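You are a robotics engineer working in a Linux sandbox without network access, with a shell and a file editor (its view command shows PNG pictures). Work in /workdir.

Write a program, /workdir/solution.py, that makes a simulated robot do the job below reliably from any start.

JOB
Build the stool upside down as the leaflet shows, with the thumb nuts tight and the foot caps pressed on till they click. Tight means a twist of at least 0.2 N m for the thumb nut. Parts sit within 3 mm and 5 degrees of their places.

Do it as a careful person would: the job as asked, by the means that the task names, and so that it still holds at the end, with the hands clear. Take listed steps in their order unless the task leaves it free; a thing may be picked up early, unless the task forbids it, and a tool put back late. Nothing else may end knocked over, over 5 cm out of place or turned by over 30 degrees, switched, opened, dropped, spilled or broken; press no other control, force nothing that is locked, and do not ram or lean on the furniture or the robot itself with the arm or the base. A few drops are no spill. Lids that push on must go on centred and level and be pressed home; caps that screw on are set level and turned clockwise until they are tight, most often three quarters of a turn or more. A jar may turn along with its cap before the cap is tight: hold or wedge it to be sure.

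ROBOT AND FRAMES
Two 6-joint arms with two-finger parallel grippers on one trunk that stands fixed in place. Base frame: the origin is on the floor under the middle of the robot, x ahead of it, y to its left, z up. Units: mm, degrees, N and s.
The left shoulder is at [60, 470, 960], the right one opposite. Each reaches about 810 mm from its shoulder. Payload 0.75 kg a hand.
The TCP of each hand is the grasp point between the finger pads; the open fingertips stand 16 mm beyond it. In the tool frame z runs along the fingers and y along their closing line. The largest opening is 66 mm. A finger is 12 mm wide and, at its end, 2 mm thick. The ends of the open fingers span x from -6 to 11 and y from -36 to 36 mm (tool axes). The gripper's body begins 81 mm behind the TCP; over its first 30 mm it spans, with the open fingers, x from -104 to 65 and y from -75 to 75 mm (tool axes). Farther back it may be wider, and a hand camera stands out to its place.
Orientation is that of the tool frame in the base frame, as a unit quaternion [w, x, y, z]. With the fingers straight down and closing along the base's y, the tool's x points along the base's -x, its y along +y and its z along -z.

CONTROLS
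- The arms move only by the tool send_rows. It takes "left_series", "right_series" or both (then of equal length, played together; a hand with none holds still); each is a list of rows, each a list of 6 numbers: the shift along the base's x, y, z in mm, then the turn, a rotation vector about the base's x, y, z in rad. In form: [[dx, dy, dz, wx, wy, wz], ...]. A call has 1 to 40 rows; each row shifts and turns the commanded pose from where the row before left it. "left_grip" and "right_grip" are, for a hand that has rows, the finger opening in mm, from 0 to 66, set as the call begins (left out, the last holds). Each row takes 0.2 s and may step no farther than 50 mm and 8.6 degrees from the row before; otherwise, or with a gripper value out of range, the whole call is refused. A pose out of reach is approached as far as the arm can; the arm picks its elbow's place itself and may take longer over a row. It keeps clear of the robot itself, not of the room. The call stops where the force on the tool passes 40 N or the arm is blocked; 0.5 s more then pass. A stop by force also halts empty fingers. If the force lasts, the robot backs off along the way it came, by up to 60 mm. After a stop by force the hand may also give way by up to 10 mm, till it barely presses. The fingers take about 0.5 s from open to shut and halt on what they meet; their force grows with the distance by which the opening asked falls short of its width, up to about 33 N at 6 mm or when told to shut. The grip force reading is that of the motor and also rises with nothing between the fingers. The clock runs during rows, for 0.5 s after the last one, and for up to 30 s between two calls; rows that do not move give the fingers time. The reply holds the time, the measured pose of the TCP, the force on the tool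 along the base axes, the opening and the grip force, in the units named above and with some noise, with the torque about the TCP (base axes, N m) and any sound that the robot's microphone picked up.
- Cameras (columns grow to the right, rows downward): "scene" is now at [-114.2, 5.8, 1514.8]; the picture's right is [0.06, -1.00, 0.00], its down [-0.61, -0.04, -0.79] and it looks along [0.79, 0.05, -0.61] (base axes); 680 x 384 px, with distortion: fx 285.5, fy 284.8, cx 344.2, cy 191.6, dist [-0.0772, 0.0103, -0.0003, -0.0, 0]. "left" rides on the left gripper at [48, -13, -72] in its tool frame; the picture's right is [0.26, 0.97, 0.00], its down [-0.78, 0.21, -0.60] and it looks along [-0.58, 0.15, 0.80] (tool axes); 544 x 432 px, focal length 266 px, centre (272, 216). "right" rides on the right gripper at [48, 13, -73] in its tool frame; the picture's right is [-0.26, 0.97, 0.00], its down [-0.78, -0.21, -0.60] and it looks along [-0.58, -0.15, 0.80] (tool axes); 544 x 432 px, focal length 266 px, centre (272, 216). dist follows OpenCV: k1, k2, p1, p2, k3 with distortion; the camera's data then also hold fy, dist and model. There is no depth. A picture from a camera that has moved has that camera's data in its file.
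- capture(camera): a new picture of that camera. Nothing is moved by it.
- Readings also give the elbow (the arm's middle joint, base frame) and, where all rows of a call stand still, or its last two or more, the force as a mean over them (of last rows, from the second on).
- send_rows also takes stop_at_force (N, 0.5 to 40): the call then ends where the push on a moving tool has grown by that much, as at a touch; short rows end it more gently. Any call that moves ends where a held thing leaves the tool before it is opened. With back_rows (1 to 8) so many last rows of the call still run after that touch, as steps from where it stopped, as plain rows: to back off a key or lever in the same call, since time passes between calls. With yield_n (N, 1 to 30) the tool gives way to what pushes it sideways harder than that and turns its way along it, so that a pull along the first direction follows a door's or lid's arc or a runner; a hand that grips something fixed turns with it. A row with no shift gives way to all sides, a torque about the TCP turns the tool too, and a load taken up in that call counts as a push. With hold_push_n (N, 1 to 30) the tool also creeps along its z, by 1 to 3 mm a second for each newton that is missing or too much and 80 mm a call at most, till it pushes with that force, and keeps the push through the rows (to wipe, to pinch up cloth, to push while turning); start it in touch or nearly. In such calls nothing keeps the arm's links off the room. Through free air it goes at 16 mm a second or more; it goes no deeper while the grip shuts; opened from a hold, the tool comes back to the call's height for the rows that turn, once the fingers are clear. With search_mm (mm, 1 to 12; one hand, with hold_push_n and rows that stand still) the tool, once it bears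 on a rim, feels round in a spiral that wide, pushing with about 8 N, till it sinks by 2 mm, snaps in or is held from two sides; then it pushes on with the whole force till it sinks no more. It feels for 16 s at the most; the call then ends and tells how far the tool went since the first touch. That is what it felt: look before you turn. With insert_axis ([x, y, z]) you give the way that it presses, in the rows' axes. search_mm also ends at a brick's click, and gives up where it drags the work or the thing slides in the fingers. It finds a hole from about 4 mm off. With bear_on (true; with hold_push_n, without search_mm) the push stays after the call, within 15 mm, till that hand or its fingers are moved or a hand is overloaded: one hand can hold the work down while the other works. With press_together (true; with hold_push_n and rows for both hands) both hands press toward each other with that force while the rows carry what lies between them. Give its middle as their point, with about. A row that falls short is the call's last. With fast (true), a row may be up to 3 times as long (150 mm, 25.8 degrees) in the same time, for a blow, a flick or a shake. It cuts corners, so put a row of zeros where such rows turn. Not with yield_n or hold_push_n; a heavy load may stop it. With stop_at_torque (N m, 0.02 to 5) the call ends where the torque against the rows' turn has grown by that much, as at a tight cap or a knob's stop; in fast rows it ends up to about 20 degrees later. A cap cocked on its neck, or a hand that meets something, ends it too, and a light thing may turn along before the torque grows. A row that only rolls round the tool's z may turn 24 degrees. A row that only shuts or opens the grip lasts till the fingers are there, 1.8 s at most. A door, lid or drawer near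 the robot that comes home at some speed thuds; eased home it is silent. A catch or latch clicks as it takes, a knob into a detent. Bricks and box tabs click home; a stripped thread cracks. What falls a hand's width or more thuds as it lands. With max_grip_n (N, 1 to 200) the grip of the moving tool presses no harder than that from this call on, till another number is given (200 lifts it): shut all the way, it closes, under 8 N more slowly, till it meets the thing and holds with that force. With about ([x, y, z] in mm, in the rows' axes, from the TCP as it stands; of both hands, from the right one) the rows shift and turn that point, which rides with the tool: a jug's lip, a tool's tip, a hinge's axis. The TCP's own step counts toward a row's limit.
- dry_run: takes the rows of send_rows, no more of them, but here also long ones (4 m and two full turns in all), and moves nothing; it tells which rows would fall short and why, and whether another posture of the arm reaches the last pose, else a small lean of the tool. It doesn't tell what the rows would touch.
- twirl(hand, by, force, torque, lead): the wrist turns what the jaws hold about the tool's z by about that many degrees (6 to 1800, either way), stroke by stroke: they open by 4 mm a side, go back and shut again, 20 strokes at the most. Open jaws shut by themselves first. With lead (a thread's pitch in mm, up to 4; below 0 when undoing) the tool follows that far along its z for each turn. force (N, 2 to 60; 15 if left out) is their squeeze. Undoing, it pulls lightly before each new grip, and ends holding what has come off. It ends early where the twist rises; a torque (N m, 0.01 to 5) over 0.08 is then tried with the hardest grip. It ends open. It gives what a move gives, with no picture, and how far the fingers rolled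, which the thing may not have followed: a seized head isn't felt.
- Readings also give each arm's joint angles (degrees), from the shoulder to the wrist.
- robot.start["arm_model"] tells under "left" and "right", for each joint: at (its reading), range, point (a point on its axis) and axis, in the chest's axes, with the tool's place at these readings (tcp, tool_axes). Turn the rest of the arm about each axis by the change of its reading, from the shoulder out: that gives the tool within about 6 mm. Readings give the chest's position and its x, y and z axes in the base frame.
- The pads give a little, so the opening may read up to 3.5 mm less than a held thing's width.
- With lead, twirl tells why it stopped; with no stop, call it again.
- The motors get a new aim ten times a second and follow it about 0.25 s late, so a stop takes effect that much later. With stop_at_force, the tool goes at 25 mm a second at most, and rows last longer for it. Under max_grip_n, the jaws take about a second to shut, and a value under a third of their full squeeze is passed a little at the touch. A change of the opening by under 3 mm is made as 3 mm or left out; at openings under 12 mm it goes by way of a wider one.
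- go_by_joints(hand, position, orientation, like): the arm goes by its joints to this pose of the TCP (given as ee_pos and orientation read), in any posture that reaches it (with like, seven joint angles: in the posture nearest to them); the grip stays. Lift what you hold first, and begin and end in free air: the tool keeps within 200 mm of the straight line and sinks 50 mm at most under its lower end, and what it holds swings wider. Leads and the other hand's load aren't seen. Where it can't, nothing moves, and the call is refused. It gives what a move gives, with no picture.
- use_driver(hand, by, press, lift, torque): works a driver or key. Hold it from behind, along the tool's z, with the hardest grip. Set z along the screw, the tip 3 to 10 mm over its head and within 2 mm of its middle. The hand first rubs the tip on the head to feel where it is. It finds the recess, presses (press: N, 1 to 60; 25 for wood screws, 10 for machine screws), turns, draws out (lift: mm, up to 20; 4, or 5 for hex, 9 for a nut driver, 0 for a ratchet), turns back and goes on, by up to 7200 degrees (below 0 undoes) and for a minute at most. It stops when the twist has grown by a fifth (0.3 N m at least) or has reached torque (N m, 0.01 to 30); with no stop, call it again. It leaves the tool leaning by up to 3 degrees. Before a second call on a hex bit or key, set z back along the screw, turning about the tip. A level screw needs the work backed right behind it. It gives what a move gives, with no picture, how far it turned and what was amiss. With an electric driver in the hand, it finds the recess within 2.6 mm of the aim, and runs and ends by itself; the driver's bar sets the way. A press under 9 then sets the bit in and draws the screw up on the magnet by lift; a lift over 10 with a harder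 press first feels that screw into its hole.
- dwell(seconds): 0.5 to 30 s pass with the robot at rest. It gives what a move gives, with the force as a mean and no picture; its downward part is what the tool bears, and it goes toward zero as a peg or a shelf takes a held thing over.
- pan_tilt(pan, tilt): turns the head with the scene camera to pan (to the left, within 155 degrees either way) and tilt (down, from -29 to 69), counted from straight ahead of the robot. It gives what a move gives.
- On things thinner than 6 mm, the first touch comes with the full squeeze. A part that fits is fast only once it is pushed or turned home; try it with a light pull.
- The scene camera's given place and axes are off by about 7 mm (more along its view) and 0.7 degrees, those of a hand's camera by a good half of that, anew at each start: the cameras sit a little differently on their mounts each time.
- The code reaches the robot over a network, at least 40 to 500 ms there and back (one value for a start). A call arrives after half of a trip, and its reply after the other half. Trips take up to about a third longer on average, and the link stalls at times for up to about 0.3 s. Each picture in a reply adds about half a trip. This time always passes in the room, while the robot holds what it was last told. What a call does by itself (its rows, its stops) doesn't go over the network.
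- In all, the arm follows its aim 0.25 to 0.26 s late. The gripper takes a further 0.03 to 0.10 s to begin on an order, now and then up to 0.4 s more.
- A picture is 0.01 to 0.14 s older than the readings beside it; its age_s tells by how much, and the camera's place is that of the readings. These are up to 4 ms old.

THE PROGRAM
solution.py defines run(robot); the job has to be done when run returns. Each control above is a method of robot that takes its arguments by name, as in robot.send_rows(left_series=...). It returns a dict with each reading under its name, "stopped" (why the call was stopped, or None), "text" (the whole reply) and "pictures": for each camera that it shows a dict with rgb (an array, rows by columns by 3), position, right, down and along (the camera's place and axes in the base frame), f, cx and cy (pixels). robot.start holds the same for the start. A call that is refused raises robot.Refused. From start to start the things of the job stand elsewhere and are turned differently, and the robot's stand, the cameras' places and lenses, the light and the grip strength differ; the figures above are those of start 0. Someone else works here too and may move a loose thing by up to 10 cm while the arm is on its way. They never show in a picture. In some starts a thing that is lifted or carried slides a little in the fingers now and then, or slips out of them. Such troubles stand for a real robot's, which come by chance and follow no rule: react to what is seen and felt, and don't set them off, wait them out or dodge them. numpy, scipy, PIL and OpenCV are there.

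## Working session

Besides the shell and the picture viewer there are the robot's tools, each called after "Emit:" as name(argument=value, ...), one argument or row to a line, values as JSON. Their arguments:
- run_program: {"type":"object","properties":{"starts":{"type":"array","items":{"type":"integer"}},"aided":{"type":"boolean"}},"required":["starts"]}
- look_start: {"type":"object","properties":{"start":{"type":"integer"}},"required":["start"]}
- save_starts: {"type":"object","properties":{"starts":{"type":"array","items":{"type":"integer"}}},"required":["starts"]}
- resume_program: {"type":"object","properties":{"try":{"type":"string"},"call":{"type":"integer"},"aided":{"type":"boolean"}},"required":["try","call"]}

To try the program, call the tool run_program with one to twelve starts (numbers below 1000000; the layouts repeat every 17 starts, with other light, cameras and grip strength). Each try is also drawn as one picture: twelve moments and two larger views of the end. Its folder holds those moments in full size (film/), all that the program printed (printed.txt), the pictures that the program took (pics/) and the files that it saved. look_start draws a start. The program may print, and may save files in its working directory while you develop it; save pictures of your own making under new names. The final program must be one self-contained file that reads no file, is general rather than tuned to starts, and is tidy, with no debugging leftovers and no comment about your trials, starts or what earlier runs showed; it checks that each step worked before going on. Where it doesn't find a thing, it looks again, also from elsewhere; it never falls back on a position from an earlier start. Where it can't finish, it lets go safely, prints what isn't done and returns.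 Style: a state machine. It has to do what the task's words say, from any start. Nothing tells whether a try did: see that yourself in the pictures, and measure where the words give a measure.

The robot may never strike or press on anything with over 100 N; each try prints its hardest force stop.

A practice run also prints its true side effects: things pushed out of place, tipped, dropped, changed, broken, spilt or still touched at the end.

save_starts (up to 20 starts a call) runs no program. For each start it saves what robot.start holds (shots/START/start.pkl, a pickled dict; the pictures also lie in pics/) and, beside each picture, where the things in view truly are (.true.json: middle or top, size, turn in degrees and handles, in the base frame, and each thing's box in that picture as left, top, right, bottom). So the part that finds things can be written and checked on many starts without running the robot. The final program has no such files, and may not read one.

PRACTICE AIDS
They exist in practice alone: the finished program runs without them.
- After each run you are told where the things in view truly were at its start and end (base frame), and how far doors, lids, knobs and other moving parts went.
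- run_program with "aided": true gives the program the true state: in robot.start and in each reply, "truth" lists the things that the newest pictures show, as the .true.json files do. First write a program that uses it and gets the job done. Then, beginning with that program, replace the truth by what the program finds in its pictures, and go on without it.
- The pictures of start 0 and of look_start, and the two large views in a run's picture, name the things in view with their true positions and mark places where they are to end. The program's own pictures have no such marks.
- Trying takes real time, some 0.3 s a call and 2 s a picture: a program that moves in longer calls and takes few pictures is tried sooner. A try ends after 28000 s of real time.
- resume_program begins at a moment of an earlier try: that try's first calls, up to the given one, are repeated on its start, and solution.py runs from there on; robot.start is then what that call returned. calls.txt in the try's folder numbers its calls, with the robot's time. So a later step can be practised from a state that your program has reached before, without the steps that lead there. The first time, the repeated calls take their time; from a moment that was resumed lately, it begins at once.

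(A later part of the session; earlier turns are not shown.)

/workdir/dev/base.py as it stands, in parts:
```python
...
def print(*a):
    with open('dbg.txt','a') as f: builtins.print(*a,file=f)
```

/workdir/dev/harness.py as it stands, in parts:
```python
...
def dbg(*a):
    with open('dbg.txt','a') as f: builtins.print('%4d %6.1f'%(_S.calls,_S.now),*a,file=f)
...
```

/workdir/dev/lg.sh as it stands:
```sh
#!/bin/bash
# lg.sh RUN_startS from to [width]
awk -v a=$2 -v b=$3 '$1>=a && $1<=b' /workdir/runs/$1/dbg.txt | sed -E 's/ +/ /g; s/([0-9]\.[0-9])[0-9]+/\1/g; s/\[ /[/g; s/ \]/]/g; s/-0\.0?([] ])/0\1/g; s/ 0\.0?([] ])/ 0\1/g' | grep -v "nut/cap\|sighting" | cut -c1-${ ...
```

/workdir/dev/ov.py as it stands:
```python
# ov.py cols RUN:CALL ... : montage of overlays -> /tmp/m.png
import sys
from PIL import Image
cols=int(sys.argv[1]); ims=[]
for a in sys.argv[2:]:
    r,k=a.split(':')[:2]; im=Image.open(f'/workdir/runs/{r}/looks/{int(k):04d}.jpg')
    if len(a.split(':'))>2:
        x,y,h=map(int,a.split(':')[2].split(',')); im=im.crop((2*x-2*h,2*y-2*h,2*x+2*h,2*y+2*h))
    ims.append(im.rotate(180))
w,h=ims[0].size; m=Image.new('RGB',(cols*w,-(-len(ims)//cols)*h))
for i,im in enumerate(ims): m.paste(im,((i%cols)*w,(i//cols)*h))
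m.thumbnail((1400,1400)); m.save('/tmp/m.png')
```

View /tmp/m.png

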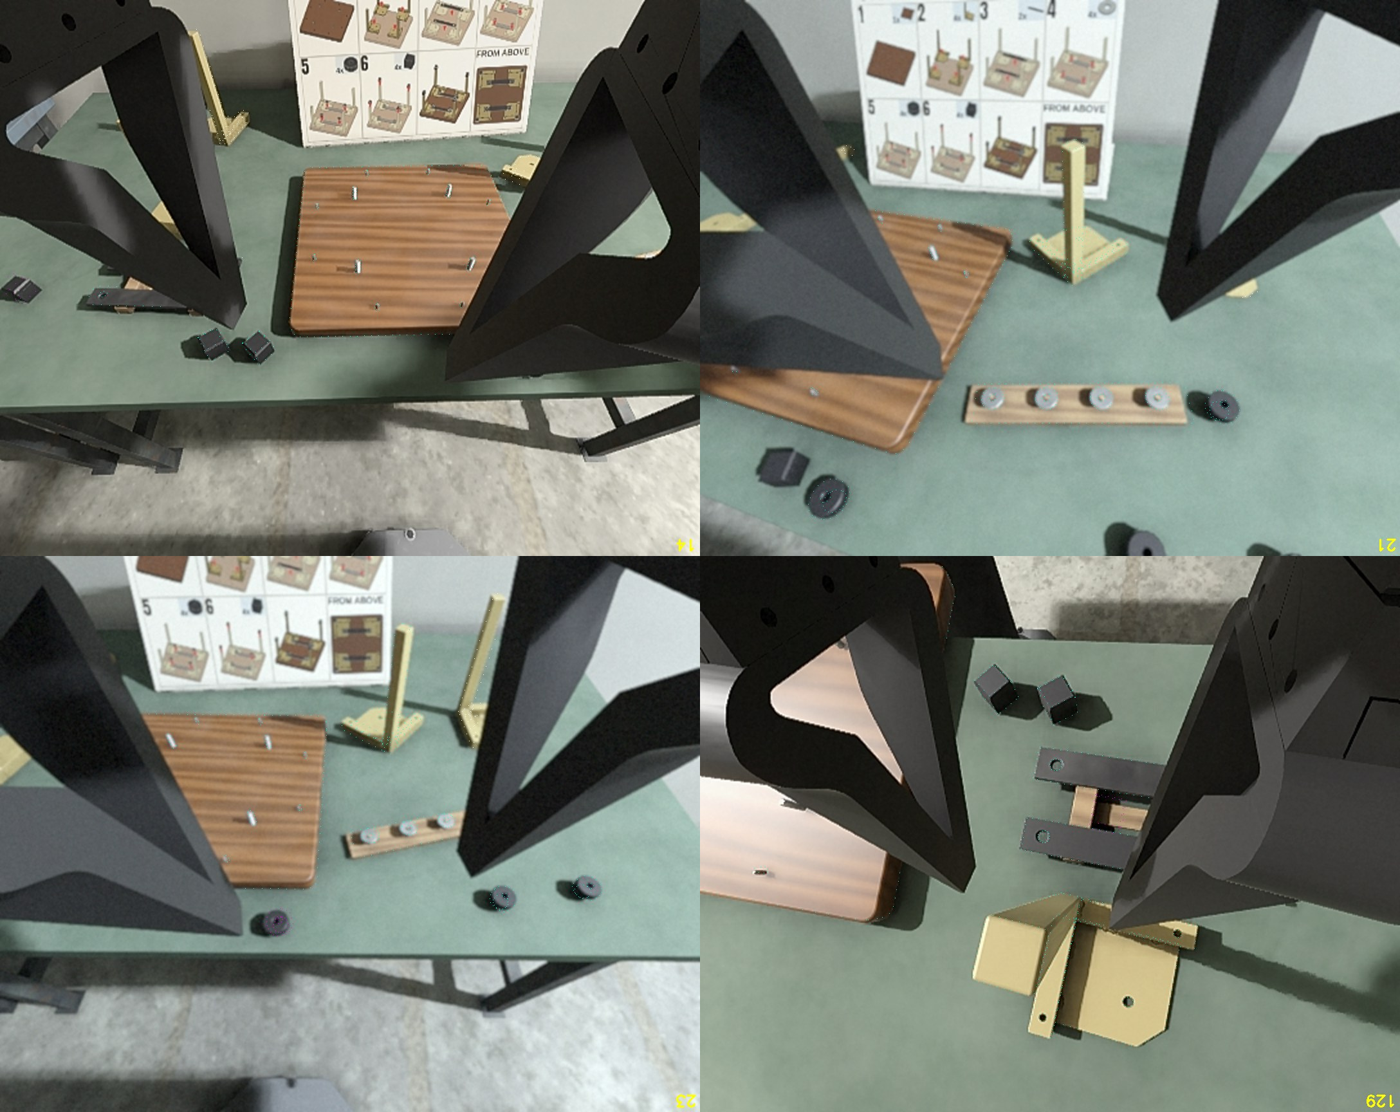

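```bash
cd /workdir; cat src/i_room.py; sed -n 175,240p src/g_arm.py; sed -n 40,81p src/d_kin.py
```

```text
# ---------------------------------------------------------------- keeping clear

ROBOT = Kind("robot", 0, [(-400, 190, -700, 700, 0, 835), (-60, 135, 400, 540, 835, 1020), (-60, 135, -540, -400, 835, 1020)])
BODY_BEADS = [*((0, y, -97, 19) for y in np.linspace(-58, 58, 7)), (-80, 0, -118, 31), (-42, 0, -120, 26), (35, 0, -103, 22),
              (0, 0, -135, 38), (0, 0, -170, 36), (0, 0, -200, 38)]
FOREARM_SHARES, FOREARM_RADIUS = np.linspace(0.12, 0.85, 7), 30.0
DETOURS = grid((0, 60, 130, 220), (-90, 0, 90), (0, 40, 90, 150, 220))


def hand_beads(arm, width):
    """Spheres (x, y, z, radius) that fill the hand, in the tool's frame."""
    beads = [*BODY_BEADS, (48, -13 * arm.side, -83, 17)]
    for depth, side in itertools.product((1.3, 4.5, 9, 15, 22, 31, 42, 55, 70), (1, -1)):
        radius = 1.15 + 0.17 * depth
        for x in np.linspace(-1.9 - 0.363 * depth + radius, 8.2 + 0.2 * depth - radius, 3):
            beads.append((x, side * (width / 2 + 0.1 * depth + radius), 16.3 - depth, radius))
    return np.array(beads)


def thing_beads(kind, pose):
    """Spheres that fill a thing at this pose."""
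    beads = []
    for box in kind.boxes:
        radius = np.ptp(box, axis=1).min() / 2
        axes = [np.linspace(low + radius, high - radius, math.ceil((high - low - 2 * radius) / 20) + 1) for low, high in box]
        beads += [(*point, radius) for point in pose(grid(*axes))]
    return np.array(beads)


def past_ends(q, margin):
    """Whether a joint is nearer to the end of its range than this."""
    return ~np.all((q > JOINT_LOW + margin) & (q < JOINT_HIGH - margin), -1)


def awkwardness(q):
    """The cost of a posture: stretched out, with the wrist straight, or near a joint's end."""
    cost = beyond(-q[..., 2], -50, 12) + beyond(-q[..., 2], -28, 1.5) + beyond(-q[..., 4], -35, 7) + beyond(abs(q[..., 3]), 70, 30)
    cost += np.sum(beyond(q, JOINT_HIGH - 16, 4) + beyond(-q, -JOINT_LOW - 16, 4), -1)
    return np.where(np.isnan(cost), np.inf, cost)


class Room:
    """What stands in the way of an arm."""

    def __init__(self, solids, floor=-np.inf):
        self.solids, self.floor = solids, floor

    @staticmethod
    def of(world, without=None):
        standing = [(t.kind, t.place) for t in world.things if t is not without and not isinstance(t.bearer, Arm)]
        return Room([(ROBOT, Pose()), *standing], world.table.place.t[2])

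    def gaps(self, points):
        """How far each point is from the nearest thing, 100 mm at most."""
        flat = points.reshape(-1, 3)
        gaps = np.minimum(flat[:, 2] - self.floor, 100)
        for kind, place in self.solids:
            corners = place(kind.corners)
            near = np.arange(len(flat))
            for axis in (2, 1, 0):
                values = flat[near, axis]
                near = near[(values > corners[:, axis].min() - 70) & (values < corners[:, axis].max() + 70)]
            local = place.inv(flat[near])[:, None]
            out = np.maximum(kind.boxes[..., 0] - local, local - kind.boxes[..., 1])
            gaps[near] = np.minimum(gaps[near], np.min(np.linalg.norm(np.maximum(out, 0), axis=2) + np.minimum(out.max(2), 0), 1))
        return gaps.reshape(points.shape[:-1])

    def crowding(self, points, radii):
        """The cost of spheres lying nearer to things than is safe; the larger ones need more room."""
        want = 1.2 + 0.45 * radii
        short = np.max(1 - (self.gaps(points) - radii) / want, -1)
        return beyond(short, 0, 0.35) + beyond(short, 0.85, 0.05)

    def rate(self, arm, q, beads):
        """The cost of each posture, with the hand and the forearm among the things."""
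        cost = awkwardness(q)
        fair = cost < 25
        cost[fair] += self.crowding(*arm_beads(arm, q[fair], beads))
        return cost


def arm_beads(arm, q, beads):
    """The centres and radii of the spheres of the hand and the forearm."""
    links = Links(arm.shoulder, q)
    forearm = links.wrist[..., None, :] + FOREARM_SHARES[:, None] * (links.elbow - links.wrist)[..., None, :]
    return np.concatenate([links.tool(beads[:, :3]), forearm], -2), np.r_[beads[:, 3], np.full(len(FOREARM_SHARES), FOREARM_RADIUS)]


class Route:
    """A way for an arm from where it is to a posture, by two points at most that are raised or drawn in."""

    def __init__(self, world, arm, goal, beads, upright=None):
        self.world, self.room, self.arm, self.beads, self.upright = world, Room.of(world), arm, beads, upright
        start, goal = arm.q + arm.errors[OFFSETS], goal + arm.errors[OFFSETS]
        lowest = start[1] if arm.pinned(start) else -np.inf
        highest = max(goal[1], lowest) if arm.pinned(goal) else np.inf
        outs, ins = self._detours(start, lowest, highest), self._detours(goal, lowest, highest)
        leaving, arriving = self._cost(self._between(start, outs, 9)), self._cost(self._between(ins, goal, 9))
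        tips = [Links(arm.shoulder, q).tool.t for q in (outs, ins)]
        least = leaving[:, None] + arriving + np.linalg.norm(tips[0][:, None] - tips[1], axis=2)
        best, corners = np.inf, (start, goal)
        for i, j in np.transpose(np.unravel_index(np.argsort(least, axis=None)[:400], least.shape)):
            if least[i, j] > 0.8 * best:
                break
            cost = leaving[i] + arriving[j] + self._cost(self._between(outs[i], ins[j], self._count(outs[i], ins[j], 3.0)))
            if cost < best:
                best, corners = cost, (start, outs[i], ins[j], goal)
        path = np.vstack([self._between(a, b, self._count(a, b, 1.0)) for a, b in zip(corners, corners[1:])])
        self.q = np.array(arm.within_strength(path - arm.errors[OFFSETS])) + arm.errors[OFFSETS]
        self.steps, self.gaps = self._measure(self.q)

    def _detours(self, q, lowest, highest):
        shoulder = self.arm.shoulder
        tool = Links(shoulder, q).tool
        shifts = DETOURS[1:] @ about(2, heading(shoulder - tool.t)).T
        found = solve_joints(shoulder, Pose(np.tile(tool.r, (len(shifts), 1, 1)), tool.t + shifts), q)
        found = with_shoulder_at(shoulder, found, np.clip(found[:, 1], lowest, highest))
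        found = found[awkwardness(found) < 12 + awkwardness(q)]
        return np.vstack([q, found[np.unique((found / 2).round(), axis=0, return_index=True)[1]]])

    @staticmethod
    def _count(a, b, degrees):
        return int(np.max(abs(b - a) * (1, 1, 1, 0.5, 0.5, 0.3)) / degrees) + 3

    def _between(self, a, b, count):
        """Postures from a to b, with the wrist turned so that what has to stay upright does."""
        q = a[..., None, :] + np.linspace(0, 1, count)[:, None] * (b - a)[..., None, :]
        if self.upright is None:
            return q
        links = Links(self.arm.shoulder, q)
        up = links.tool.r @ self.upright
        righting = unit(np.cross(up, Z)) * np.arccos(np.minimum(up[..., 2:], 1))
        r = turn(righting.reshape(-1, 3)).reshape(links.tool.r.shape) @ links.tool.r
        righted = solve_joints(self.arm.shoulder, Pose(r, links.wrist + HAND * r[..., 2]), q)
        return np.where(np.isnan(righted), q, righted)

    def _measure(self, q):
        points, radii = arm_beads(self.arm, q, self.beads)
        return np.linalg.norm(np.diff(points, axis=-3), axis=-1).max(-1), np.min(self.room.gaps(points) - radii, -1)

    def _cost(self, q):
        steps, gaps = self._measure(q)
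        readings = q - self.arm.errors[OFFSETS]
        danger = beyond(-gaps, -30, 10) + 8 * beyond(-gaps, -10, 3) + 0.2 * awkwardness(readings) + 100 * past_ends(readings, 6)
        if self.arm.held:
            load = Links(self.arm.shoulder, q).tool(self.arm.held.pose.t)
            danger += beyond(load[..., 2], TABLE_Z + 90, 70) + np.minimum(beyond(-self.world.inside_table(load), -80, 40), 6)
        beyond_strength = np.maximum(-np.diff(q[..., 1]), 0) * self.arm.pinned(q[..., 1:, :])
        return np.sum(steps * (1 + (danger[..., 1:] + danger[..., :-1]) / 2) + 2000 * beyond_strength, -1)

    def path(self, fastest):
        """The joint readings for each row: slow near things and at both ends."""
        way = np.r_[0, np.cumsum(self.steps)]
        speed = np.clip(10 + 0.9 * ndimage.minimum_filter1d(self.gaps, 9), 12, fastest)
        speed = np.minimum(speed, 5 + np.sqrt(22 * np.minimum(way, way[-1] - way)))
        times = np.r_[0, np.cumsum(2 * self.steps / (speed[1:] + speed[:-1]))]
        marks = np.linspace(0, times[-1], int(times[-1]) + 2)[1:]
        return list(np.transpose([np.interp(marks, times, angles) for angles in self.q.T]) - self.arm.errors[OFFSETS])

    def strain(self):
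        """Where each joint stands relative to the middle of its band, and the band's half width."""
        middle, slack = self.band(self.q)
        return self.q - self.aim - middle - self.ripple, slack

    def at_rest(self, rest, slack):
        """The nearest place in its band at which each joint can stand."""
        return np.clip(rest, -slack, slack + (0, 9 * self.pinned(self.q), 0, 0, 0, 0))

    def pent_up(self, point):
        """How far this point would move if nothing held it."""
        rest, slack = self.strain()
        return Links(self.shoulder, self.q).rates(point)[:3] @ (self.at_rest(rest, slack) - rest)

    def aims_along(self, path):
        """Aims that take the joints through these angles."""
        rest, slack = self.strain()
        aims, before, push = [], self.q, -np.clip(rest / slack, -1, 1) * (abs(rest) < 1.5 * slack)
        if self.pinned(self.q):
            push[1] = min(push[1], 0)
        for q in path:
            moved = abs(q - before) > 0.3 * np.minimum(slack, 0.5)
            push = np.where(moved, np.sign(q - before), push)
            before = np.where(moved, q, before)
            middle, slack = self.band(q)
            aims.append(q - middle + push * slack)
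        return aims

    def shift_for(self, point, wanted, scale):
        """The plain shift of the command that comes nearest to the wanted move of a point, and the move it gives."""
        links = Links(self.shoulder, self.q)
        rates, to_joints = links.rates(point), np.linalg.inv(links.rates(links.tool.t))[:, :3]
        rest, slack = self.strain()
        rest, best = self.at_rest(rest, slack), wanted[:3]
        for step in (1.6, 0.5, 0.15):
            shifts = best + step * SHIFT_GRID
            turns = shifts @ to_joints.T
            moves = (self.at_rest(rest - turns, slack) - rest + turns) @ rates.T
            wound_up = beyond(self.q[1] - self.aim[1] - turns[:, 1], MOST_LAG, 0.1)
            k = np.argmin(np.sum(((moves - wanted) / scale) ** 2, 1) + 0.01 * np.sum(shifts ** 2, 1) + wound_up)
            best = shifts[k]
        return best, moves[k]

    def learn(self, before, rate):
        """After a move through free air, a joint that was just moving stands at the edge of its band."""
        rest, slack = self.strain()
        moving = abs(self.q - before) > 0.25 * np.minimum(slack, 0.6)
        miss = rest - np.where(moving, -np.sign(self.q - before) * slack, self.at_rest(rest, slack))
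        lasting = rate * np.clip(miss, -0.8, 0.8)
        self.bias += lasting
        self.ripple += miss - lasting

    def rows(self, aims):
        """The rows that lead the command through these aims, cut up where a step is too long."""
        rows = []
        for aim in aims:
            for count in itertools.count(1):
                poses = [Links(self.shoulder, self.aim + (aim - self.aim) * k / count).tool for k in range(count + 1)]
                steps = np.array([b.minus(a) for a, b in zip(poses, poses[1:])])
                if np.all(np.linalg.norm(steps[:, :3], axis=1) < 49) and np.all(np.linalg.norm(steps[:, 3:], axis=1) < 0.148):
                    break
            rows += steps.tolist()
            self.aim = aim
        return rows

    def moments(self, point):
        """The torque on each joint, in N m, of one newton hung from this point."""
        axes, levers = self.axes, point - self.pivots
        return (levers[:, 0] * axes[:, 1] - levers[:, 1] * axes[:, 0]) / 1000

    def loads(self):
        """The torque of the arm's own weight on each joint, in N m."""
        upper = 7.8 * self.moments(0.3 * self.shoulder + 0.7 * self.elbow) * (1, 1, 0, 0, 0, 0)
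        fore = 7.4 * self.moments(0.37 * self.elbow + 0.63 * self.wrist) * (1, 1, 1, 0, 0, 0)
        return upper + fore + 7.0 * self.moments(self.tool((-10, 0, -122)))

    def burden(self, weight, point):
        """The torque on the shoulder's lifting joint, in N m, with this weight hung from this point."""
        hung = ((8.2, self.elbow), (4.66, self.wrist), (7.0, self.tool((-10, 0, -122))), (weight, point))
        return sum(newtons * np.sum((at - self.shoulder) * self.frames[0][..., 0], -1) for newtons, at in hung) / 1000


def solve_joints(shoulder, tool, near=None):
    """The angles that give this pose, elbow up; not numbers where the wrist is out of reach."""
    d = tool.t - HAND * tool.r[..., 2] - shoulder
    span, upper = np.linalg.norm(d, axis=-1), np.linalg.norm(UPPER_ARM)
    span = np.where((span > 100) & (span < upper + FOREARM - 0.5), span, np.nan)
    rise = np.degrees(np.arcsin(d[..., 2] / span))
    kink = math.degrees(math.atan2(UPPER_ARM[0], UPPER_ARM[2]))
    at_shoulder = np.degrees(np.arccos((upper ** 2 + span ** 2 - FOREARM ** 2) / (2 * upper * span)))
    at_wrist = np.degrees(np.arccos((FOREARM ** 2 + span ** 2 - upper ** 2) / (2 * FOREARM * span)))
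    q1, q2, pitch = heading(d), 90 - kink - rise - at_shoulder, at_wrist - rise
    m = (about(2, q1) @ about(1, pitch)).swapaxes(-1, -2) @ tool.r @ TOOL_AXES.T
    wrist = np.degrees([np.arctan2(m[..., 1, 0], -m[..., 2, 0]), np.arccos(np.clip(m[..., 0, 0], -1, 1)),
                        np.arctan2(m[..., 0, 1], m[..., 0, 2])])
    q = np.stack([q1, q2, pitch + 90 - q2, *wrist], -1)
    return q if near is None else near + wrap(q - near)


def with_shoulder_at(shoulder, q, angle):
    """The posture with this angle of the lifting joint that keeps the tool's attitude and, as far as can be, its height."""
    links, moved = Links(shoulder, q), np.array(q)
    moved[..., 1] = angle
    drop = (Links(shoulder, moved).elbow - links.wrist)[..., 2] / FOREARM
    moved[..., 2] = np.maximum(np.degrees(np.arcsin(np.clip(drop, -1, 1))) + 90 - angle, STRAIGHTEST)
    return solve_joints(shoulder, links.tool.shifted(Links(shoulder, moved).wrist - links.wrist), q)
```

```bash
cd /workdir; dev/lg.sh 029_start4 428 505 175 | grep -av "follow\|nudge\|route\|===\|joints" | cut -c1-175 | head -60;  python3 dev/ov.py 3 029_start4:434 029_start4:441 029_start4:452 029_start4:464 029_start4:476 029_start4:484
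```

```text
 428 767.5 look r [0.1 0.2 -0.2 0 0.0 0] seat 0.6 leg 0.6 stra 0.7 stra 0.6 leg 0.8 | held 0.7 [-0.4 0 0.4 -0.1 0.3 -0.1]
 429 771.1 >> send_rows ['stopped in row 6 (right hand): the held thing left the tool; the commanded pose is now the measured one']
 430 772.2 UPSET FIT Upset('stopped in row 6 (right hand): the held thing left the tool; the commanded pose is now the measured one')
 434 777.8 look r [0.0 0.1 0 0 0 0] seat 0.8 leg 0.7 leg 0.6 stra 0.6 leg 0.7
 436 785.1 found again cap [724.5 300.1 741.0] -> cap [724.2 299.6 740.9] 17 0.4 0.8 0.5
 436 785.1 overlook seat 0.7 wash 0.7 leg 0.7 leg 0.7 leg 0.6 stra 0.6 cap 0.6 cap 0.6 nut 0.7 nut 0.8 nut 0.6 nut 0.8 wash 0.7 wash 0.7 wash 0.7 cap 0.6 cap 0.5 leg 0.7
 439 796.7 look r [-0.4 0.2 -0.1 -0.1 0 0] seat 0.5 leg 0.7 leg 0.5 leg 0.6 stra 0.7 leg 0.6
 441 800.4 new strap [480.3 -114.8 762.8] 93 0.5
 441 800.4 look r [0 0 0 0 0 0] seat 0.8 leg 0.7 leg 0.6 leg 0.8 stra 0.8 cap 0.4 nut 0.7 leg 0.7 stra 0.5
 441 800.4 direct strap [480.9 -115.6 761.0] -> [500.0 -78.1 765.7] right 5.2 apart 6.8
 441 800.4 PICK strap [480.9 -115.6 761.0] right cost 5.2 tilt 0 to [500.0 -78.1 765.7] slot
 443 809.4 found again washer board [446.3 -353.5 740.9] -> washer board [443.7 -347.9 740.8] -0 0.1 0.6 0.7
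 443 809.4 look r [-0.2 0.3 0.5 0 0 0] seat 0.4 wash 0.9 leg 0.7 leg 0.6 stra 0.4 wash 0.7 wash 0.8 wash 0.8 stra 0.4
 445 812.6 look r [-0.4 0 0.1 0 0 0] seat 0.4 wash 0.9 leg 0.5 leg 0.6 stra 0.4 wash 0.7 wash 0.8 wash 0.8 stra 0.3
 447 815.4 look r [-0.2 0.1 -0.2 0 0 0] seat 0.1 wash 0.9 leg 0.6 stra 0.2 wash 0.7 wash 0.8 wash 0.8 stra 0.2
 453 825.0 gripped strap 0 24.1 [1.0 0.6 -0.5 -0.4 0.2 0]
 453 825.0 UPSET PICK Upset('missed the strap')
 457 830.4 look r [0.2 0.1 0.2 0 0 0] seat 0.6 wash 0.9 leg 0.8 leg 0.7 leg 0.8 stra 0.4 wash 0.7 wash 0.7 wash 0.7 stra 0.3
 457 830.4 direct strap [470.6 -116.2 767.5] -> [500.1 -78. 765.7] right 3.4 apart 7.0
 457 830.4 PICK strap [470.6 -116.2 767.5] right cost 3.4 tilt 10 to [500.1 -78. 765.7] slot
 459 833.1 look r [-0.1 0 0 0 0 0] seat 0.7 wash 0.8 leg 0.7 leg 0.7 stra 0.6 wash 0.7 wash 0.8 wash 0.8 wash 0.7 stra 0.5
 461 836.3 look r [0.0 0 0.2 0 0 0] seat 0.3 wash 0.9 leg 0.6 leg 0.7 stra 0.5 wash 0.8 wash 0.8 wash 0.6 wash 0.8 stra 0.4
 463 838.8 look r [-0.4 0 0.2 0 0 0] seat 0.3 wash 0.8 leg 0.5 leg 0.6 stra 0.5 wash 0.7 wash 0.8 wash 0.6 wash 0.8 stra 0.3
 465 847.5 gripped strap 11.2 31.2 [2.4 -0.4 5.4 0.3 0.2 0.7]
 465 847.5 UPSET PICK Upset('missed the strap')
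 469 853.1 look r [0 -0.1 -0.2 0 0 0] seat 0.8 wash 0.8 leg 0.7 leg 0.7 stra 0.6 wash 0.8 wash 0.8 wash 0.8 wash 0.7 stra 0.5
 469 853.1 direct strap [461.7 -116.7 766.5] -> [500.1 -78.0 765.7] right 3.7 apart 6.4
 469 853.1 PICK strap [461.7 -116.7 766.5] right cost 3.7 tilt 10 to [500.1 -78.0 765.7] slot
 471 861.7 look r [-0.2 0.1 0.3 0 0 0] seat 0.8 leg 0.9 leg 0.7 leg 0.6 stra 0.5 leg 0.7 stra 0.5
 473 864.6 look r [0 -0.2 -0.1 0 0 0] seat 0.8 leg 0.8 leg 0.7 stra 0.4 leg 0.7 stra 0.5
 475 867.2 found again strap [460.8 -114.4 766.4] -> strap [461.9 -96.4 762.7] -0 0.4 0.7 0.6
 475 867.2 look r [0 0.3 0 0 0 0] seat 0.7 leg 0.8 leg 0.8 stra 0 leg 0.7 stra 0.6
 478 872.8 gripped strap 23.2 31.4 [1.1 0.9 -0.5 0.2 0.1 -0.2]
 480 875.1 look r [0 0.1 -0.1 0 0 0.0] seat 0.8 leg 0.7 leg 0.6 stra 0.6 leg 0.8 stra 0.7 | held 0.7 [-0.3 0.5 0.8 0 -0.6 -1.4]
 482 877.9 look r [0.0 0 0 0. 0 0] seat 0.8 leg 0.7 leg 0.8 stra 0.8 leg 0.7 stra 0.7 | held 0.7 [-0.2 0 0.0 0.6 0 -0.1]
 484 880.8 look r [0 0 0.3 0 0 0.0] seat 0.8 leg 0.7 leg 0.8 leg 0.6 stra 0.6 | held 0.6 [-0.5 0 0 0.6 -1.8 0]
 487 884.4 look r [0.0 0 0 0 0 0] seat 0.8 leg 0.6 leg 0.9 leg 0.6 stra 0.7 | held 0.7 [-0.5 0 0 0.4 -0.5 0]
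 487 884.4 feel [0.7 -0.3 6.0 1.3 -0.8 0] pent [-0.3 0.3 0]
 488 886.6 feel [-0.8 0 6.5 1.0 -0.7 0] pent [0. 0 0.]
 489 887.9 feel [0.3 -0.2 5.6 1.0 -0.7 0.1] pent [0 0 0]
 490 889.2 feel [0.7 0.3 -1.2 0.9 -0.6 0] pent [0.6 0.6 -0.5]
 491 890.6 feel [1.3 1.1 -2.5 0.9 -0.6 0] pent [0.2 0.5 -0.1]
 492 891.9 feel [1.0 1.8 -0.5 0.8 -0.6 0] pent [0. 0 0.]
 493 893.3 feel [-0.1 0.8 0.8 0.6 -0.2 0.1] pent [0.3 -0.4 0]
 494 894.6 feel [0.2 0.1 1.2 0.5 -0.1 0.1] pent [0.2 -0.4 0]
 495 896.0 feel [-0.7 0 -4.7 0.7 -0.2 0] pent [0.1 -0.1 0]
 496 896.0 in hand 0.2 -> 0.7 [-12.6 -0.7 3.3 4.4 -3.6 0.1]
 496 896.0 look r [0 0.1 -0.1 0 0 0.0] seat 1.0 leg 0.7 leg 0.5 stra 0.6 | held 0.6 [-13.5 -0.8 2.4 3.3 -6.2 0.9]
 496 896.0 entered [0.9 13.9 11.5] 7.8
 499 900.0 look r [0 0.1 0 0.0 0 0] seat 0.9 leg 0.7 leg 0.9 leg 0.6 stra 0.8 | held 0.8 [-1.1 0 -0.1 -1.0 0 0.0]
 501 903.4 look r [0.1 0 -0.1 0 0 0] seat 0.9 leg 0.7 leg 0.7 stra 0.8 | held 0.8 [-0.1 0 -0.1 -0.5 0.1 0]
 502 903.4 look r [0 0 0 0 0 0] seat 0.8 leg 0.7 leg 0.6 stra 0.8 | held 0.8 [-0.2 0 0 -0.6 0.1 0]
 502 903.4 feel [1.0 -0.3 7.2 -0.2 1.1 -0.3] pent [-0.3 0.4 0]
 503 906.4 feel [0 1. 4.6 -0.5 1.1 -0.1] pent [0.0 0 0]
 504 907.8 feel [1.5 0.5 2.0 -0.5 1.1 -0.1] pent [0.0 0 0.]
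 505 909.2 feel [0.2 0.3 2.2 -0.7 1.4 -0.1] pent [0 0 0]Traceback (most recent call last):
  File "/workdir/dev/ov.py", line 6, in <module>
    r,k=a.split(':')[:2]; im=Image.open(f'/workdir/runs/{r}/looks/{int(k):04d}.jpg')
                             ~~~~~~~~~~^^^^^^^^^^^^^^^^^^^^^^^^^^^^^^^^^^^^^^^^^^^^^
    fp = builtins.open(filename, "rb")
FileNotFoundError: [Errno 2] No such file or directory: '/workdir/runs/029_start4/looks/0452.jpg'
```

View /tmp/m.png

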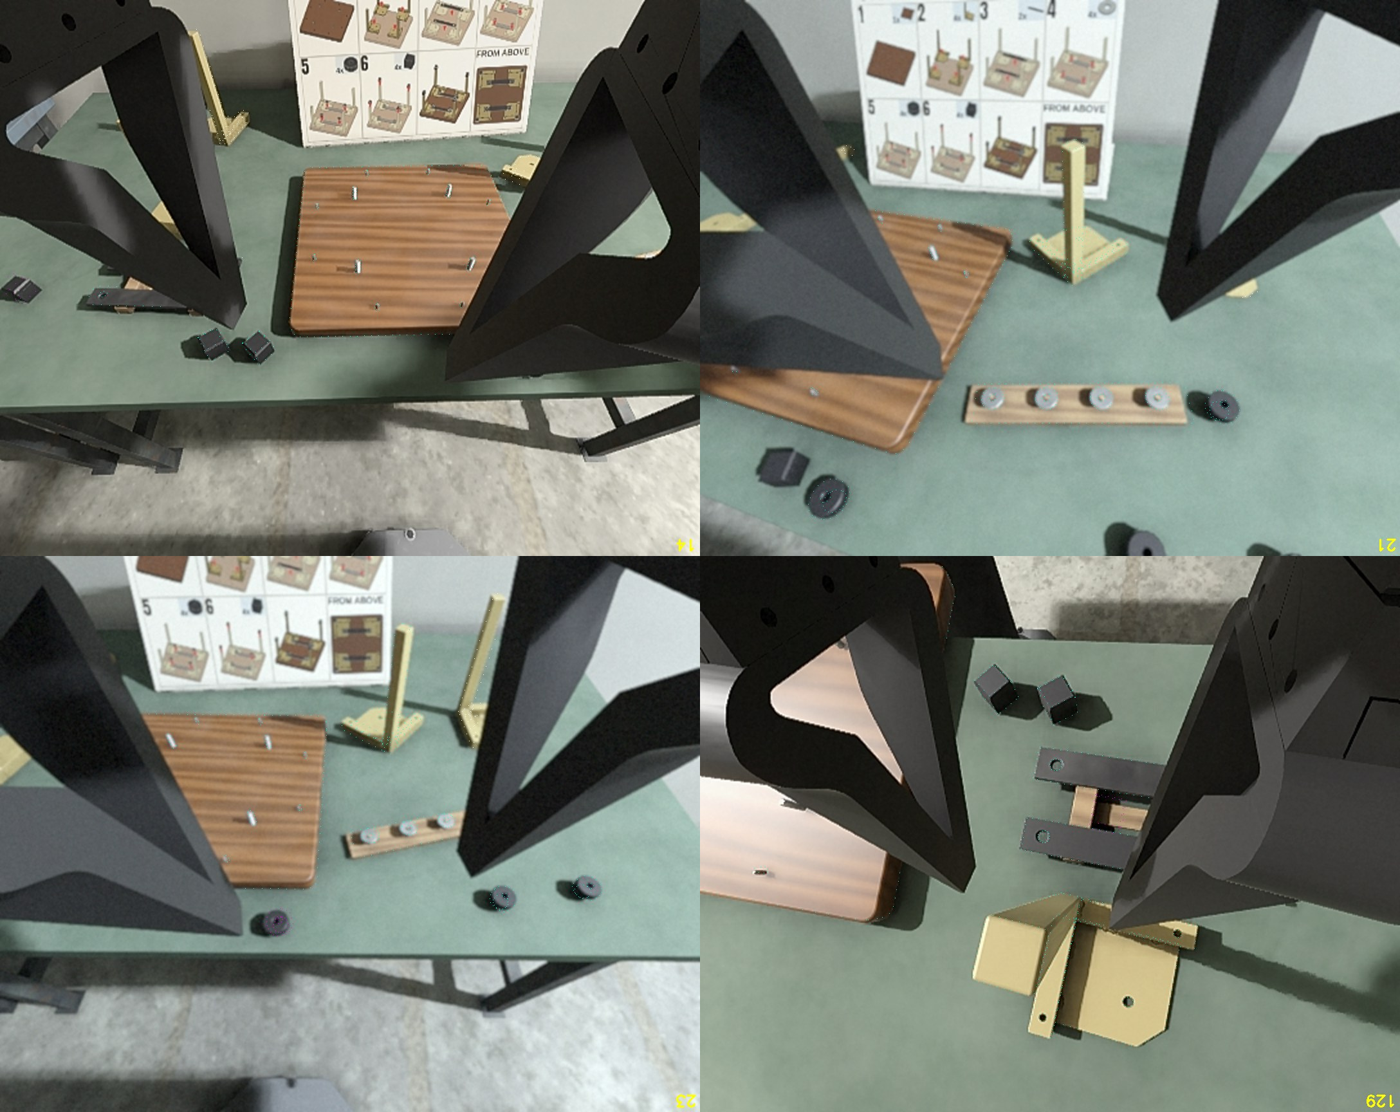

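```bash
cd /workdir; dev/lg.sh 029_start4 505 582 175 | grep -a "feel\|entered\|down\|UPSET\|in hand\|lower\|===" | cut -c1-100 | awk 'NR<=52';  python3 dev/ov.py 3 029_start4:441 029_start4:447 029_start4:487 029_start4:496 029_start4:502 $(ls runs/029_start4/looks | sed 's/^0*//; s/.jpg//' | awk '$1>506' | head -1 | sed 's/^/029_start4:/')
```

```text
 505 909.2 feel [0.2 0.3 2.2 -0.7 1.4 -0.1] pent [0 0 0]
 506 910.5 feel [0.5 0.8 0.2 -0.4 1.1 -0.2] pent [-0.4 -0.4 -1.8]
 507 911.9 feel [0.5 0.8 0.2 -0.4 1.1 -0.2] pent [-1.3 -1.1 -2.0]
 508 913.2 feel [0.5 0.7 0.2 -0.4 1.1 -0.2] pent [-1.5 -1.7 -2.6]
 509 914.6 feel [0.4 0.5 0.2 -0.5 1.1 -0.1] pent [-0.3 -1.0 0]
 510 915.9 feel [0.4 -0.3 -0.1 -0.5 1.2 -0.2] pent [-0.8 -0.9 -3.6]
 511 917.3 feel [0 -0.5 0 -0.6 1.3 -0.2] pent [0 0.3 -0.7]
 518 924.8 feel [-0.7 0 7.7 0.2 0 -0.2] pent [-1.0 -0.2 -0.5]
 519 926.9 feel [0.0 0.3 5.9 0.4 -0.5 -0.3] pent [-1.0 -0.9 -1.5]
 520 928.3 feel [0.3 -0.2 0 0.6 -0.8 -0.3] pent [-1.9 -1.6 -5.7]
 521 929.6 feel [0.3 -0.3 0 0.6 -0.8 -0.3] pent [-0.4 0.2 -1.4]
 522 931.0 feel [1.1 0.1 0.2 0.7 -1. -0.9] pent [-1.1 -0.9 -6.1]
 523 932.3 feel [1.2 0.1 0.3 0.7 -1.0 -0.9] pent [-0.3 0.7 -1.3]
 524 933.6 feel [1.2 1.5 2.1 0.8 -1.1 -0.7] pent [-0.3 0.4 0]
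 525 935.0 feel [1.7 2. 6.6 0.8 -1.0 -0.6] pent [0 0 0]
 526 936.3 feel [3.4 2.0 11.4 0.9 -1.2 -0.3] pent [-2.9 -2.5 -6.9]
 527 937.6 feel [0.9 0.1 8.1 0.4 -0.7 -0.3] pent [-4.1 -3.0 -3.5]
 528 939.0 feel [-2.6 -2.5 2.3 0 -0.1 -0.3] pent [-1.7 -0.6 -0.4]
 529 940.3 feel [-0.6 -0.7 1.3 0.5 -0.7 -0.4] pent [-2.2 -2.0 -5.0]
 530 941.6 feel [-0.1 -0.2 1.4 0.6 -0.9 -0.5] pent [-2.1 -1.7 -4.8]
 531 943.0 feel [0.0 0 1.4 0.7 -1.0 -0.5] pent [-2.0 -1.6 -4.6]
 537 948.2 feel [-0.9 -0.8 8.1 0.1 0 0.0] pent [0 0 0.]
 538 951.2 feel [-0.8 0 3.4 0 0 0.0] pent [0.4 0.4 1.7]
 539 952.6 feel [0.6 0.4 3.1 0 -0.2 0] pent [0.1 -0.1 0]
 540 954.0 feel [0.0 -0.2 1.4 0 0 0] pent [0 0 0]
 541 955.3 feel [0.1 -0.3 -0.2 0 0 0.1] pent [-0.3 -0.2 -3.6]
 542 956.6 feel [0.2 -0.3 -0.1 0 0 0.1] pent [-0.4 0 -2.5]
 543 958.0 feel [0.3 -0.2 -0.1 0 0 0.1] pent [-0.5 0.5 -2.6]
 544 959.4 feel [0.3 -0.1 -0.1 0 0 0.1] pent [-0.8 0.7 -2.5]
 545 960.7 feel [0.4 -0.1 0 -0.2 0.2 0.1] pent [-0.3 1.8 0]
 546 962.1 feel [0.5 0 -0.1 -0.2 0.2 0.1] pent [-0.9 1.4 -4.4]
 552 967.4 feel [0.8 0.7 9. 0.1 0.2 -0.2] pent [-0.9 -0.3 -0.3]
 553 970.3 feel [-0.8 0 5.6 0 0.1 -0.3] pent [-0.4 -0.4 -0.1]
 554 971.6 feel [1.3 -1.1 5.1 0.1 -0.1 0] pent [-1.2 -1.0 -2.8]
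 555 973.0 feel [1.0 -1.0 4.2 0 -0.1 0] pent [-2.2 -0.4 -4.2]
 556 974.3 feel [0.0 0 4.5 0 -0.1 0] pent [-2.2 -0.3 -4.1]
 557 975.6 feel [0.0 0 4.8 0 -0.2 0] pent [-2.1 -0.3 -3.9]
 558 977.0 feel [0.1 0.2 -0.7 0.3 -0.5 0] pent [-2.2 -1.9 -7.4]
 559 978.4 feel [0.0 0.2 -0.6 0.3 -0.5 0] pent [-0.3 -0.3 -2.7]
 560 979.7 feel [0.0 0.2 -0.6 0.3 -0.5 0] pent [-0.4 -0.5 -2.8]
 561 981.0 feel [0.6 -0.4 -0.6 0.3 -0.5 0] pent [-0.8 -0.7 -2.9]
 562 982.4 feel [-1.5 -0.3 -0.1 0.1 -0.2 0] pent [0.4 0.3 -0.7]
 563 983.7 feel [0.8 -0.3 1.7 0.3 -0.5 0] pent [0.5 0.5 -2.]
 565 986.4 UPSET FIT Upset('the strap does not go on')
 565 986.4 === REGROUP cpu 60 01:59:28
 566 986.4 === SET_DOWN cpu 61 01:59:30
 568 991.1 lower [2.2 2.1 18.6 0.6 -0.9 0.1] pent [0 0 0] F [-5.8 -5.2 13.7]
 569 992.5 lower [2.6 2.1 18. 1.0 -1.4 0.2] pent [-0.6 -0.6 0] F [7.7 6.1 13.7]
 570 993.8 lower [2.7 2.2 17.9 1.2 -1.7 0.1] pent [-1.4 -1.3 -2.1] F [5.5 5.6 14.3]
 571 995.2 lower [2.7 2.3 16.7 1.5 -2.1 0.1] pent [-1.4 -1.3 -1.3] F [7.6 6.8 16.]
 572 996.5 lower [2.5 2.3 15.5 1.7 -2.2 0] pent [-2.7 -2.4 -4.0] F [5.4 4.5 18.1]
 573 997.8 lower [2.6 2.3 15.1 2.0 -2.7 0] pent [-3.5 -3.1 -7.9] F [6.1 4.2 20.7]
```

View /tmp/m.png

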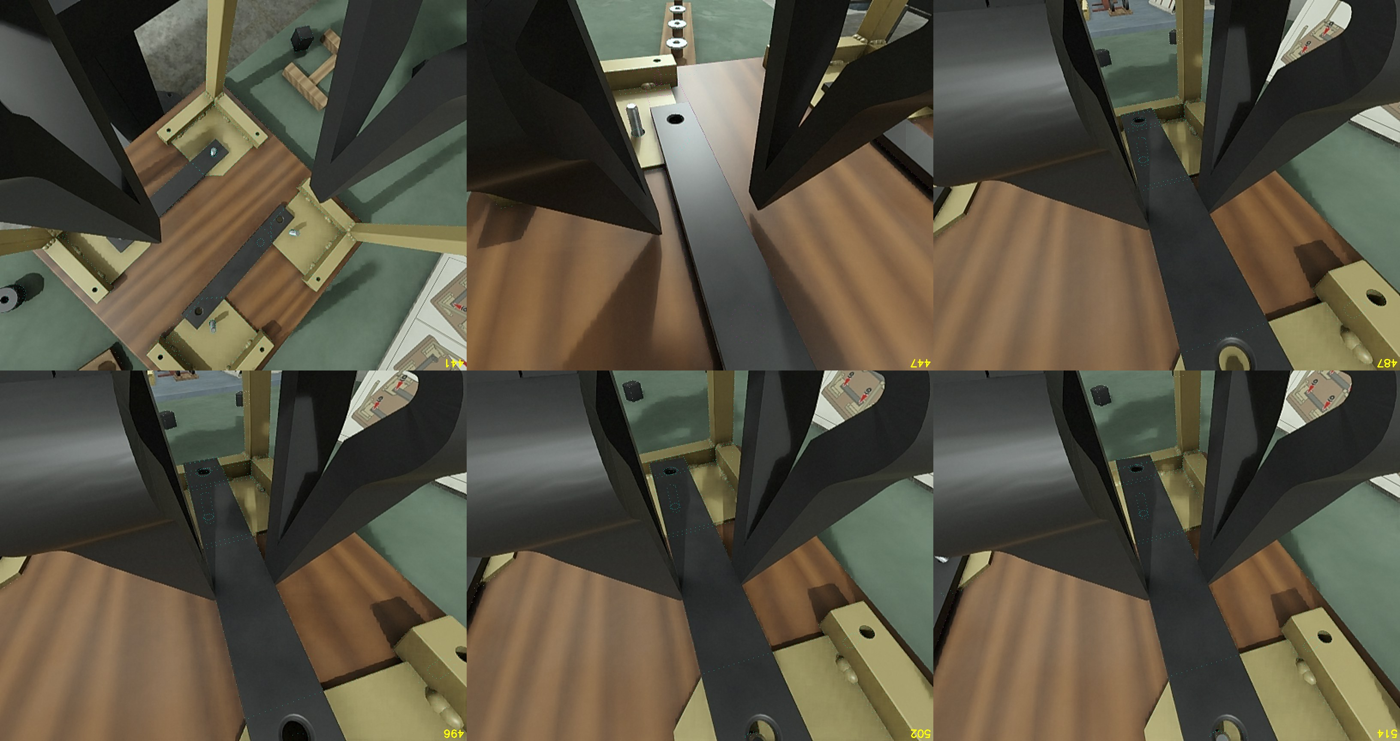

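```bash
cd /workdir; cat > dev/fits.py <<'EOF'
import glob,re,sys,numpy as np
kind=sys.argv[1]; out=[]
for f in sorted(sum((glob.glob(f'/workdir/runs/{r}_start*/dbg.txt') for r in sys.argv[2:]),[])):
    cur=None
    for l in open(f,errors='ignore'):
        m=re.match(r'\s*(\d+)\s+([\d.]+) PICK (\w+) \[(.*?)\] (\w+) cost ([\d.]+) tilt (\d+) to \[(.*?)\] (\w+)',l)
        if m:
            cur=None
            if m[3]==kind and m[9]=='slot':
                g=np.array(m[8].split(),float); d=np.hypot(g[0]-60,g[1]-(470 if m[5]=='left' else -470))
                cur=dict(r=f.split('/')[3].replace('_start','/'),c=m[1],d=d,cost=m[6],tilt=m[7],feel=0,tries=0,last=None,end='',h=[]); out.append(cur)
        elif cur:
            if ' feel ' in l:
                cur['feel']+=1; n=int(l.split()[0]); z=float(l.split('[')[1].split()[2].strip(']'))
                if cur['last'] is None or n>cur['last']+1: cur['tries']+=1; cur['h'].append(z)
                cur['last']=n; cur['h'][-1]=z
            if 'UPSET' in l and not cur['end']: cur['end']=l.split('Upset')[-1].strip()[:30]
            if '=== CHOOSE' in l: cur=None
print('; '.join('%.0f t%s f%d/%d%s%s'%(c['d'],c['tilt'],c['feel'],c['tries'],' h'+','.join('%.1f'%h for h in c['h']) if kind=='nut' else '',(' ['+c['r']+':'+c['c']+c['end']+']') if c['end'] or c['tries']>1 else '') for c in sorted(out,key=lambda c:c['d']) if c['feel']))
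EOF
python3 dev/fits.py leg 027 029; echo; python3 dev/fits.py strap 027 029; echo; python3 dev/fits.py nut 029; echo; python3 dev/fits.py washer 029;  echo; python3 dev/fits.py cap 027 029
```

```text
346 t25 f7/1; 347 t25 f4/1; 360 t15 f13/1; 361 t15 f4/1; 361 t15 f20/2 [029/5:49]; 369 t15 f7/1; 387 t15 f2/1; 406 t30 f3/1; 409 t30 f2/1; 413 t30 f3/1; 419 t15 f3/1; 435 t15 f4/1; 441 t15 f24/2 [027/8:72]; 442 t5 f24/2 [027/6:50]; 444 t15 f5/1; 446 t0 f7/1; 448 t0 f5/1; 450 t15 f4/1; 451 t25 f4/1; 455 t10 f3/1; 456 t25 f4/1; 460 t0 f7/2 [027/8:25]; 461 t25 f7/1; 482 t15 f35/3 [027/7:29]; 493 t15 f5/1; 494 t15 f5/1; 494 t30 f9/1; 495 t30 f13/1; 516 t15 f5/1; 517 t15 f10/1; 553 t5 f3/1; 553 t5 f6/1; 567 t10 f30/3 [029/4:290]; 569 t15 f2/1; 570 t15 f2/1; 573 t10 f41/4 [027/4:229]; 578 t15 f4/1; 600 t20 f11/1; 604 t25 f5/1; 607 t20 f3/1; 614 t20 f9/1; 614 t20 f6/1; 615 t30 f5/1; 627 t20 f5/1; 631 t25 f19/2 [029/2:212]; 633 t25 f3/1; 637 t25 f3/1; 639 t30 f5/1; 641 t25 f21/2 [029/10:202]; 645 t30 f3/1; 647 t35 f20/3 [029/4:147]; 647 t30 f9/2 [029/1:141('out of reach')]; 647 t30 f37/5 [027/1:133('the leg does not go on')]; 647 t30 f10/2 [027/1:260]; 648 t25 f21/2 [027/8:146]; 650 t25 f6/1; 656 t40 f9/1; 660 t35 f5/1; 679 t40 f8/1; 680 t40 f13/1

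476 t0 f7/1; 489 t0 f4/1; 489 t0 f2/1; 513 t0 f5/1; 538 t0 f6/1; 539 t0 f3/1; 552 t0 f3/1; 563 t0 f3/1; 565 t0 f4/1; 566 t0 f4/1; 575 t0 f7/1; 576 t10 f3/1; 576 t0 f5/1; 577 t5 f3/1; 589 t10 f55/5 [029/4:469('the strap does not go on')]; 590 t5 f6/1; 591 t5 f5/1; 597 t5 f5/1; 598 t5 f2/1; 619 t20 f4/1; 630 t15 f5/1; 630 t15 f9/1; 631 t20 f8/1; 635 t20 f4/1; 646 t25 f5/1; 679 t30 f13/1

438 t0 f2/1 h-2.9; 514 t0 f6/1 h-4.0; 528 t0 f5/1 h-3.9; 532 t0 f5/1 h-3.0; 585 t5 f5/1 h-3.5; 593 t5 f8/1 h-2.5 [029/5:649('stopped in row 2 (right hand]; 609 t10 f4/1 h-3.3; 617 t15 f5/1 h-3.1; 623 t15 f5/1 h-2.9; 625 t15 f13/2 h0.2,-3.8 [029/10:775]; 627 t15 f6/1 h-3.2; 632 t20 f2/1 h-3.1; 638 t20 f7/1 h-4.0; 652 t25 f6/1 h-4.8

438 t15 f4/1; 513 t0 f4/1; 528 t0 f5/1; 532 t0 f16/2 [029/7:292]; 548 t15 f10/1; 584 t5 f5/1; 592 t5 f3/1; 611 t10 f14/2 [029/10:489]; 619 t15 f3/1; 622 t15 f7/1; 624 t15 f20/2 [029/10:362]; 627 t15 f4/1; 632 t20 f9/1; 636 t20 f5/1; 638 t20 f8/1; 652 t25 f6/1; 678 t30 f3/1 [029/5:398('the washer is not seen clear]

389 t10 f8/1; 405 t5 f6/1; 437 t0 f3/1; 442 t0 f17/2 [027/8:1481]; 448 t10 f4/1; 452 t0 f5/1; 456 t0 f2/1; 463 t5 f6/2 [027/8:1302]; 578 t20 f6/1; 600 t20 f5/1; 604 t35 f6/1; 605 t25 f3/1; 613 t25 f2/1; 627 t30 f3/1; 635 t35 f79/5 [027/8:1529('the cap does not go on')]; 637 t30 f7/1; 643 t30 f16/1
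```

```bash
cd /workdir; cp -r src /tmp/src_029; sed -n 1,95p src/a_geom.py | grep -v "^$" | sed -n 14,80p; grep -n "fit_alone(" src/* | cut -c1-140
```

```text
def unit(v):
    return v / np.maximum(np.linalg.norm(v, axis=-1, keepdims=True), 1e-12)
def turn(vector):
    return Rotation.from_rotvec(vector).as_matrix()
def turn_of(matrix):
    return Rotation.from_matrix(matrix).as_rotvec()
def wrap(degrees, period=360.0):
    return (degrees + period / 2) % period - period / 2
def heading(v):
    return np.degrees(np.arctan2(v[..., 1], v[..., 0]))
def sigmoid(x):
    return 0.5 + 0.5 * np.tanh(x / 2)
def about(axis, degrees):
    """A turn, or an array of turns, about the x (0), y (1) or z (2) axis."""
    angle = np.radians(degrees)
    i, j = (axis + 1) % 3, (axis + 2) % 3
    r = np.zeros(np.shape(angle) + (3, 3))
    r[..., axis, axis] = 1
    r[..., i, i] = r[..., j, j] = np.cos(angle)
    r[..., j, i] = np.sin(angle)
    r[..., i, j] = -r[..., j, i]
    return r
def beyond(value, limit, scale):
    """A cost that is nil up to the limit and grows with the square of the excess."""
    return np.square(np.maximum((value - limit) / scale, 0))
class Pose:
    """A rigid placement, or an array of them: axes as the columns of r, origin at t."""
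    def __init__(self, r=None, t=(0, 0, 0)):
        self.r = np.eye(3) if r is None else np.array(r, float)
        self.t = np.array(t, float)
    @staticmethod
    def flat(x, y, z, yaw=0.0):
        return Pose(about(2, yaw), (x, y, z))
    def __mul__(self, other):
        return Pose(self.r @ other.r, (self.r @ other.t[..., None])[..., 0] + self.t)
    def __call__(self, points):
        points = np.asarray(points, float)
        return points @ self.r.swapaxes(-1, -2) + (self.t[..., None, :] if points.ndim > 1 else self.t)
    def __getitem__(self, index):
        return Pose(self.r[index], np.broadcast_to(self.t, self.r.shape[:-1])[index])
    @property
    def inv(self):
        return Pose(self.r.swapaxes(-1, -2), -(self.t[..., None, :] @ self.r)[..., 0, :])
    @property
    def yaw(self):
        return heading(self.r[..., 0])
    @property
    def lean(self):
        return np.degrees(np.arccos(np.clip(self.r[..., 2, 2], -1, 1)))
    def shifted(self, shift):
src/f_find.py:82:def fit_alone(picture, kind, pose, sigmas, screens=(), pivot=None):
src/f_find.py:131:            fits = [fit_alone(picture, kind, place, spread(1.2, 0, 5), screens, Pose(None, place(kind.middle))) for pictur
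src/h_world.py:119:        place, better, _ = fit_alone(picture, thing.kind, place, spread((2, 0.12, 2), 3), (), grip)
src/h_world.py:203:        nut = fit_alone(picture, NUT, place, spread((5, 5, 0), 0), screens)
src/h_world.py:204:        caps = [fit_alone(picture, CAP, Pose.flat(*place.t, place.yaw + yaw), spread((5, 5, 0), 0, 15), screens) for yaw 
src/h_world.py:223:                place, support, _ = max((fit_alone(picture, kind, p, spread((5, 5, 0), 0, 8), screens) for p in starts), 
```

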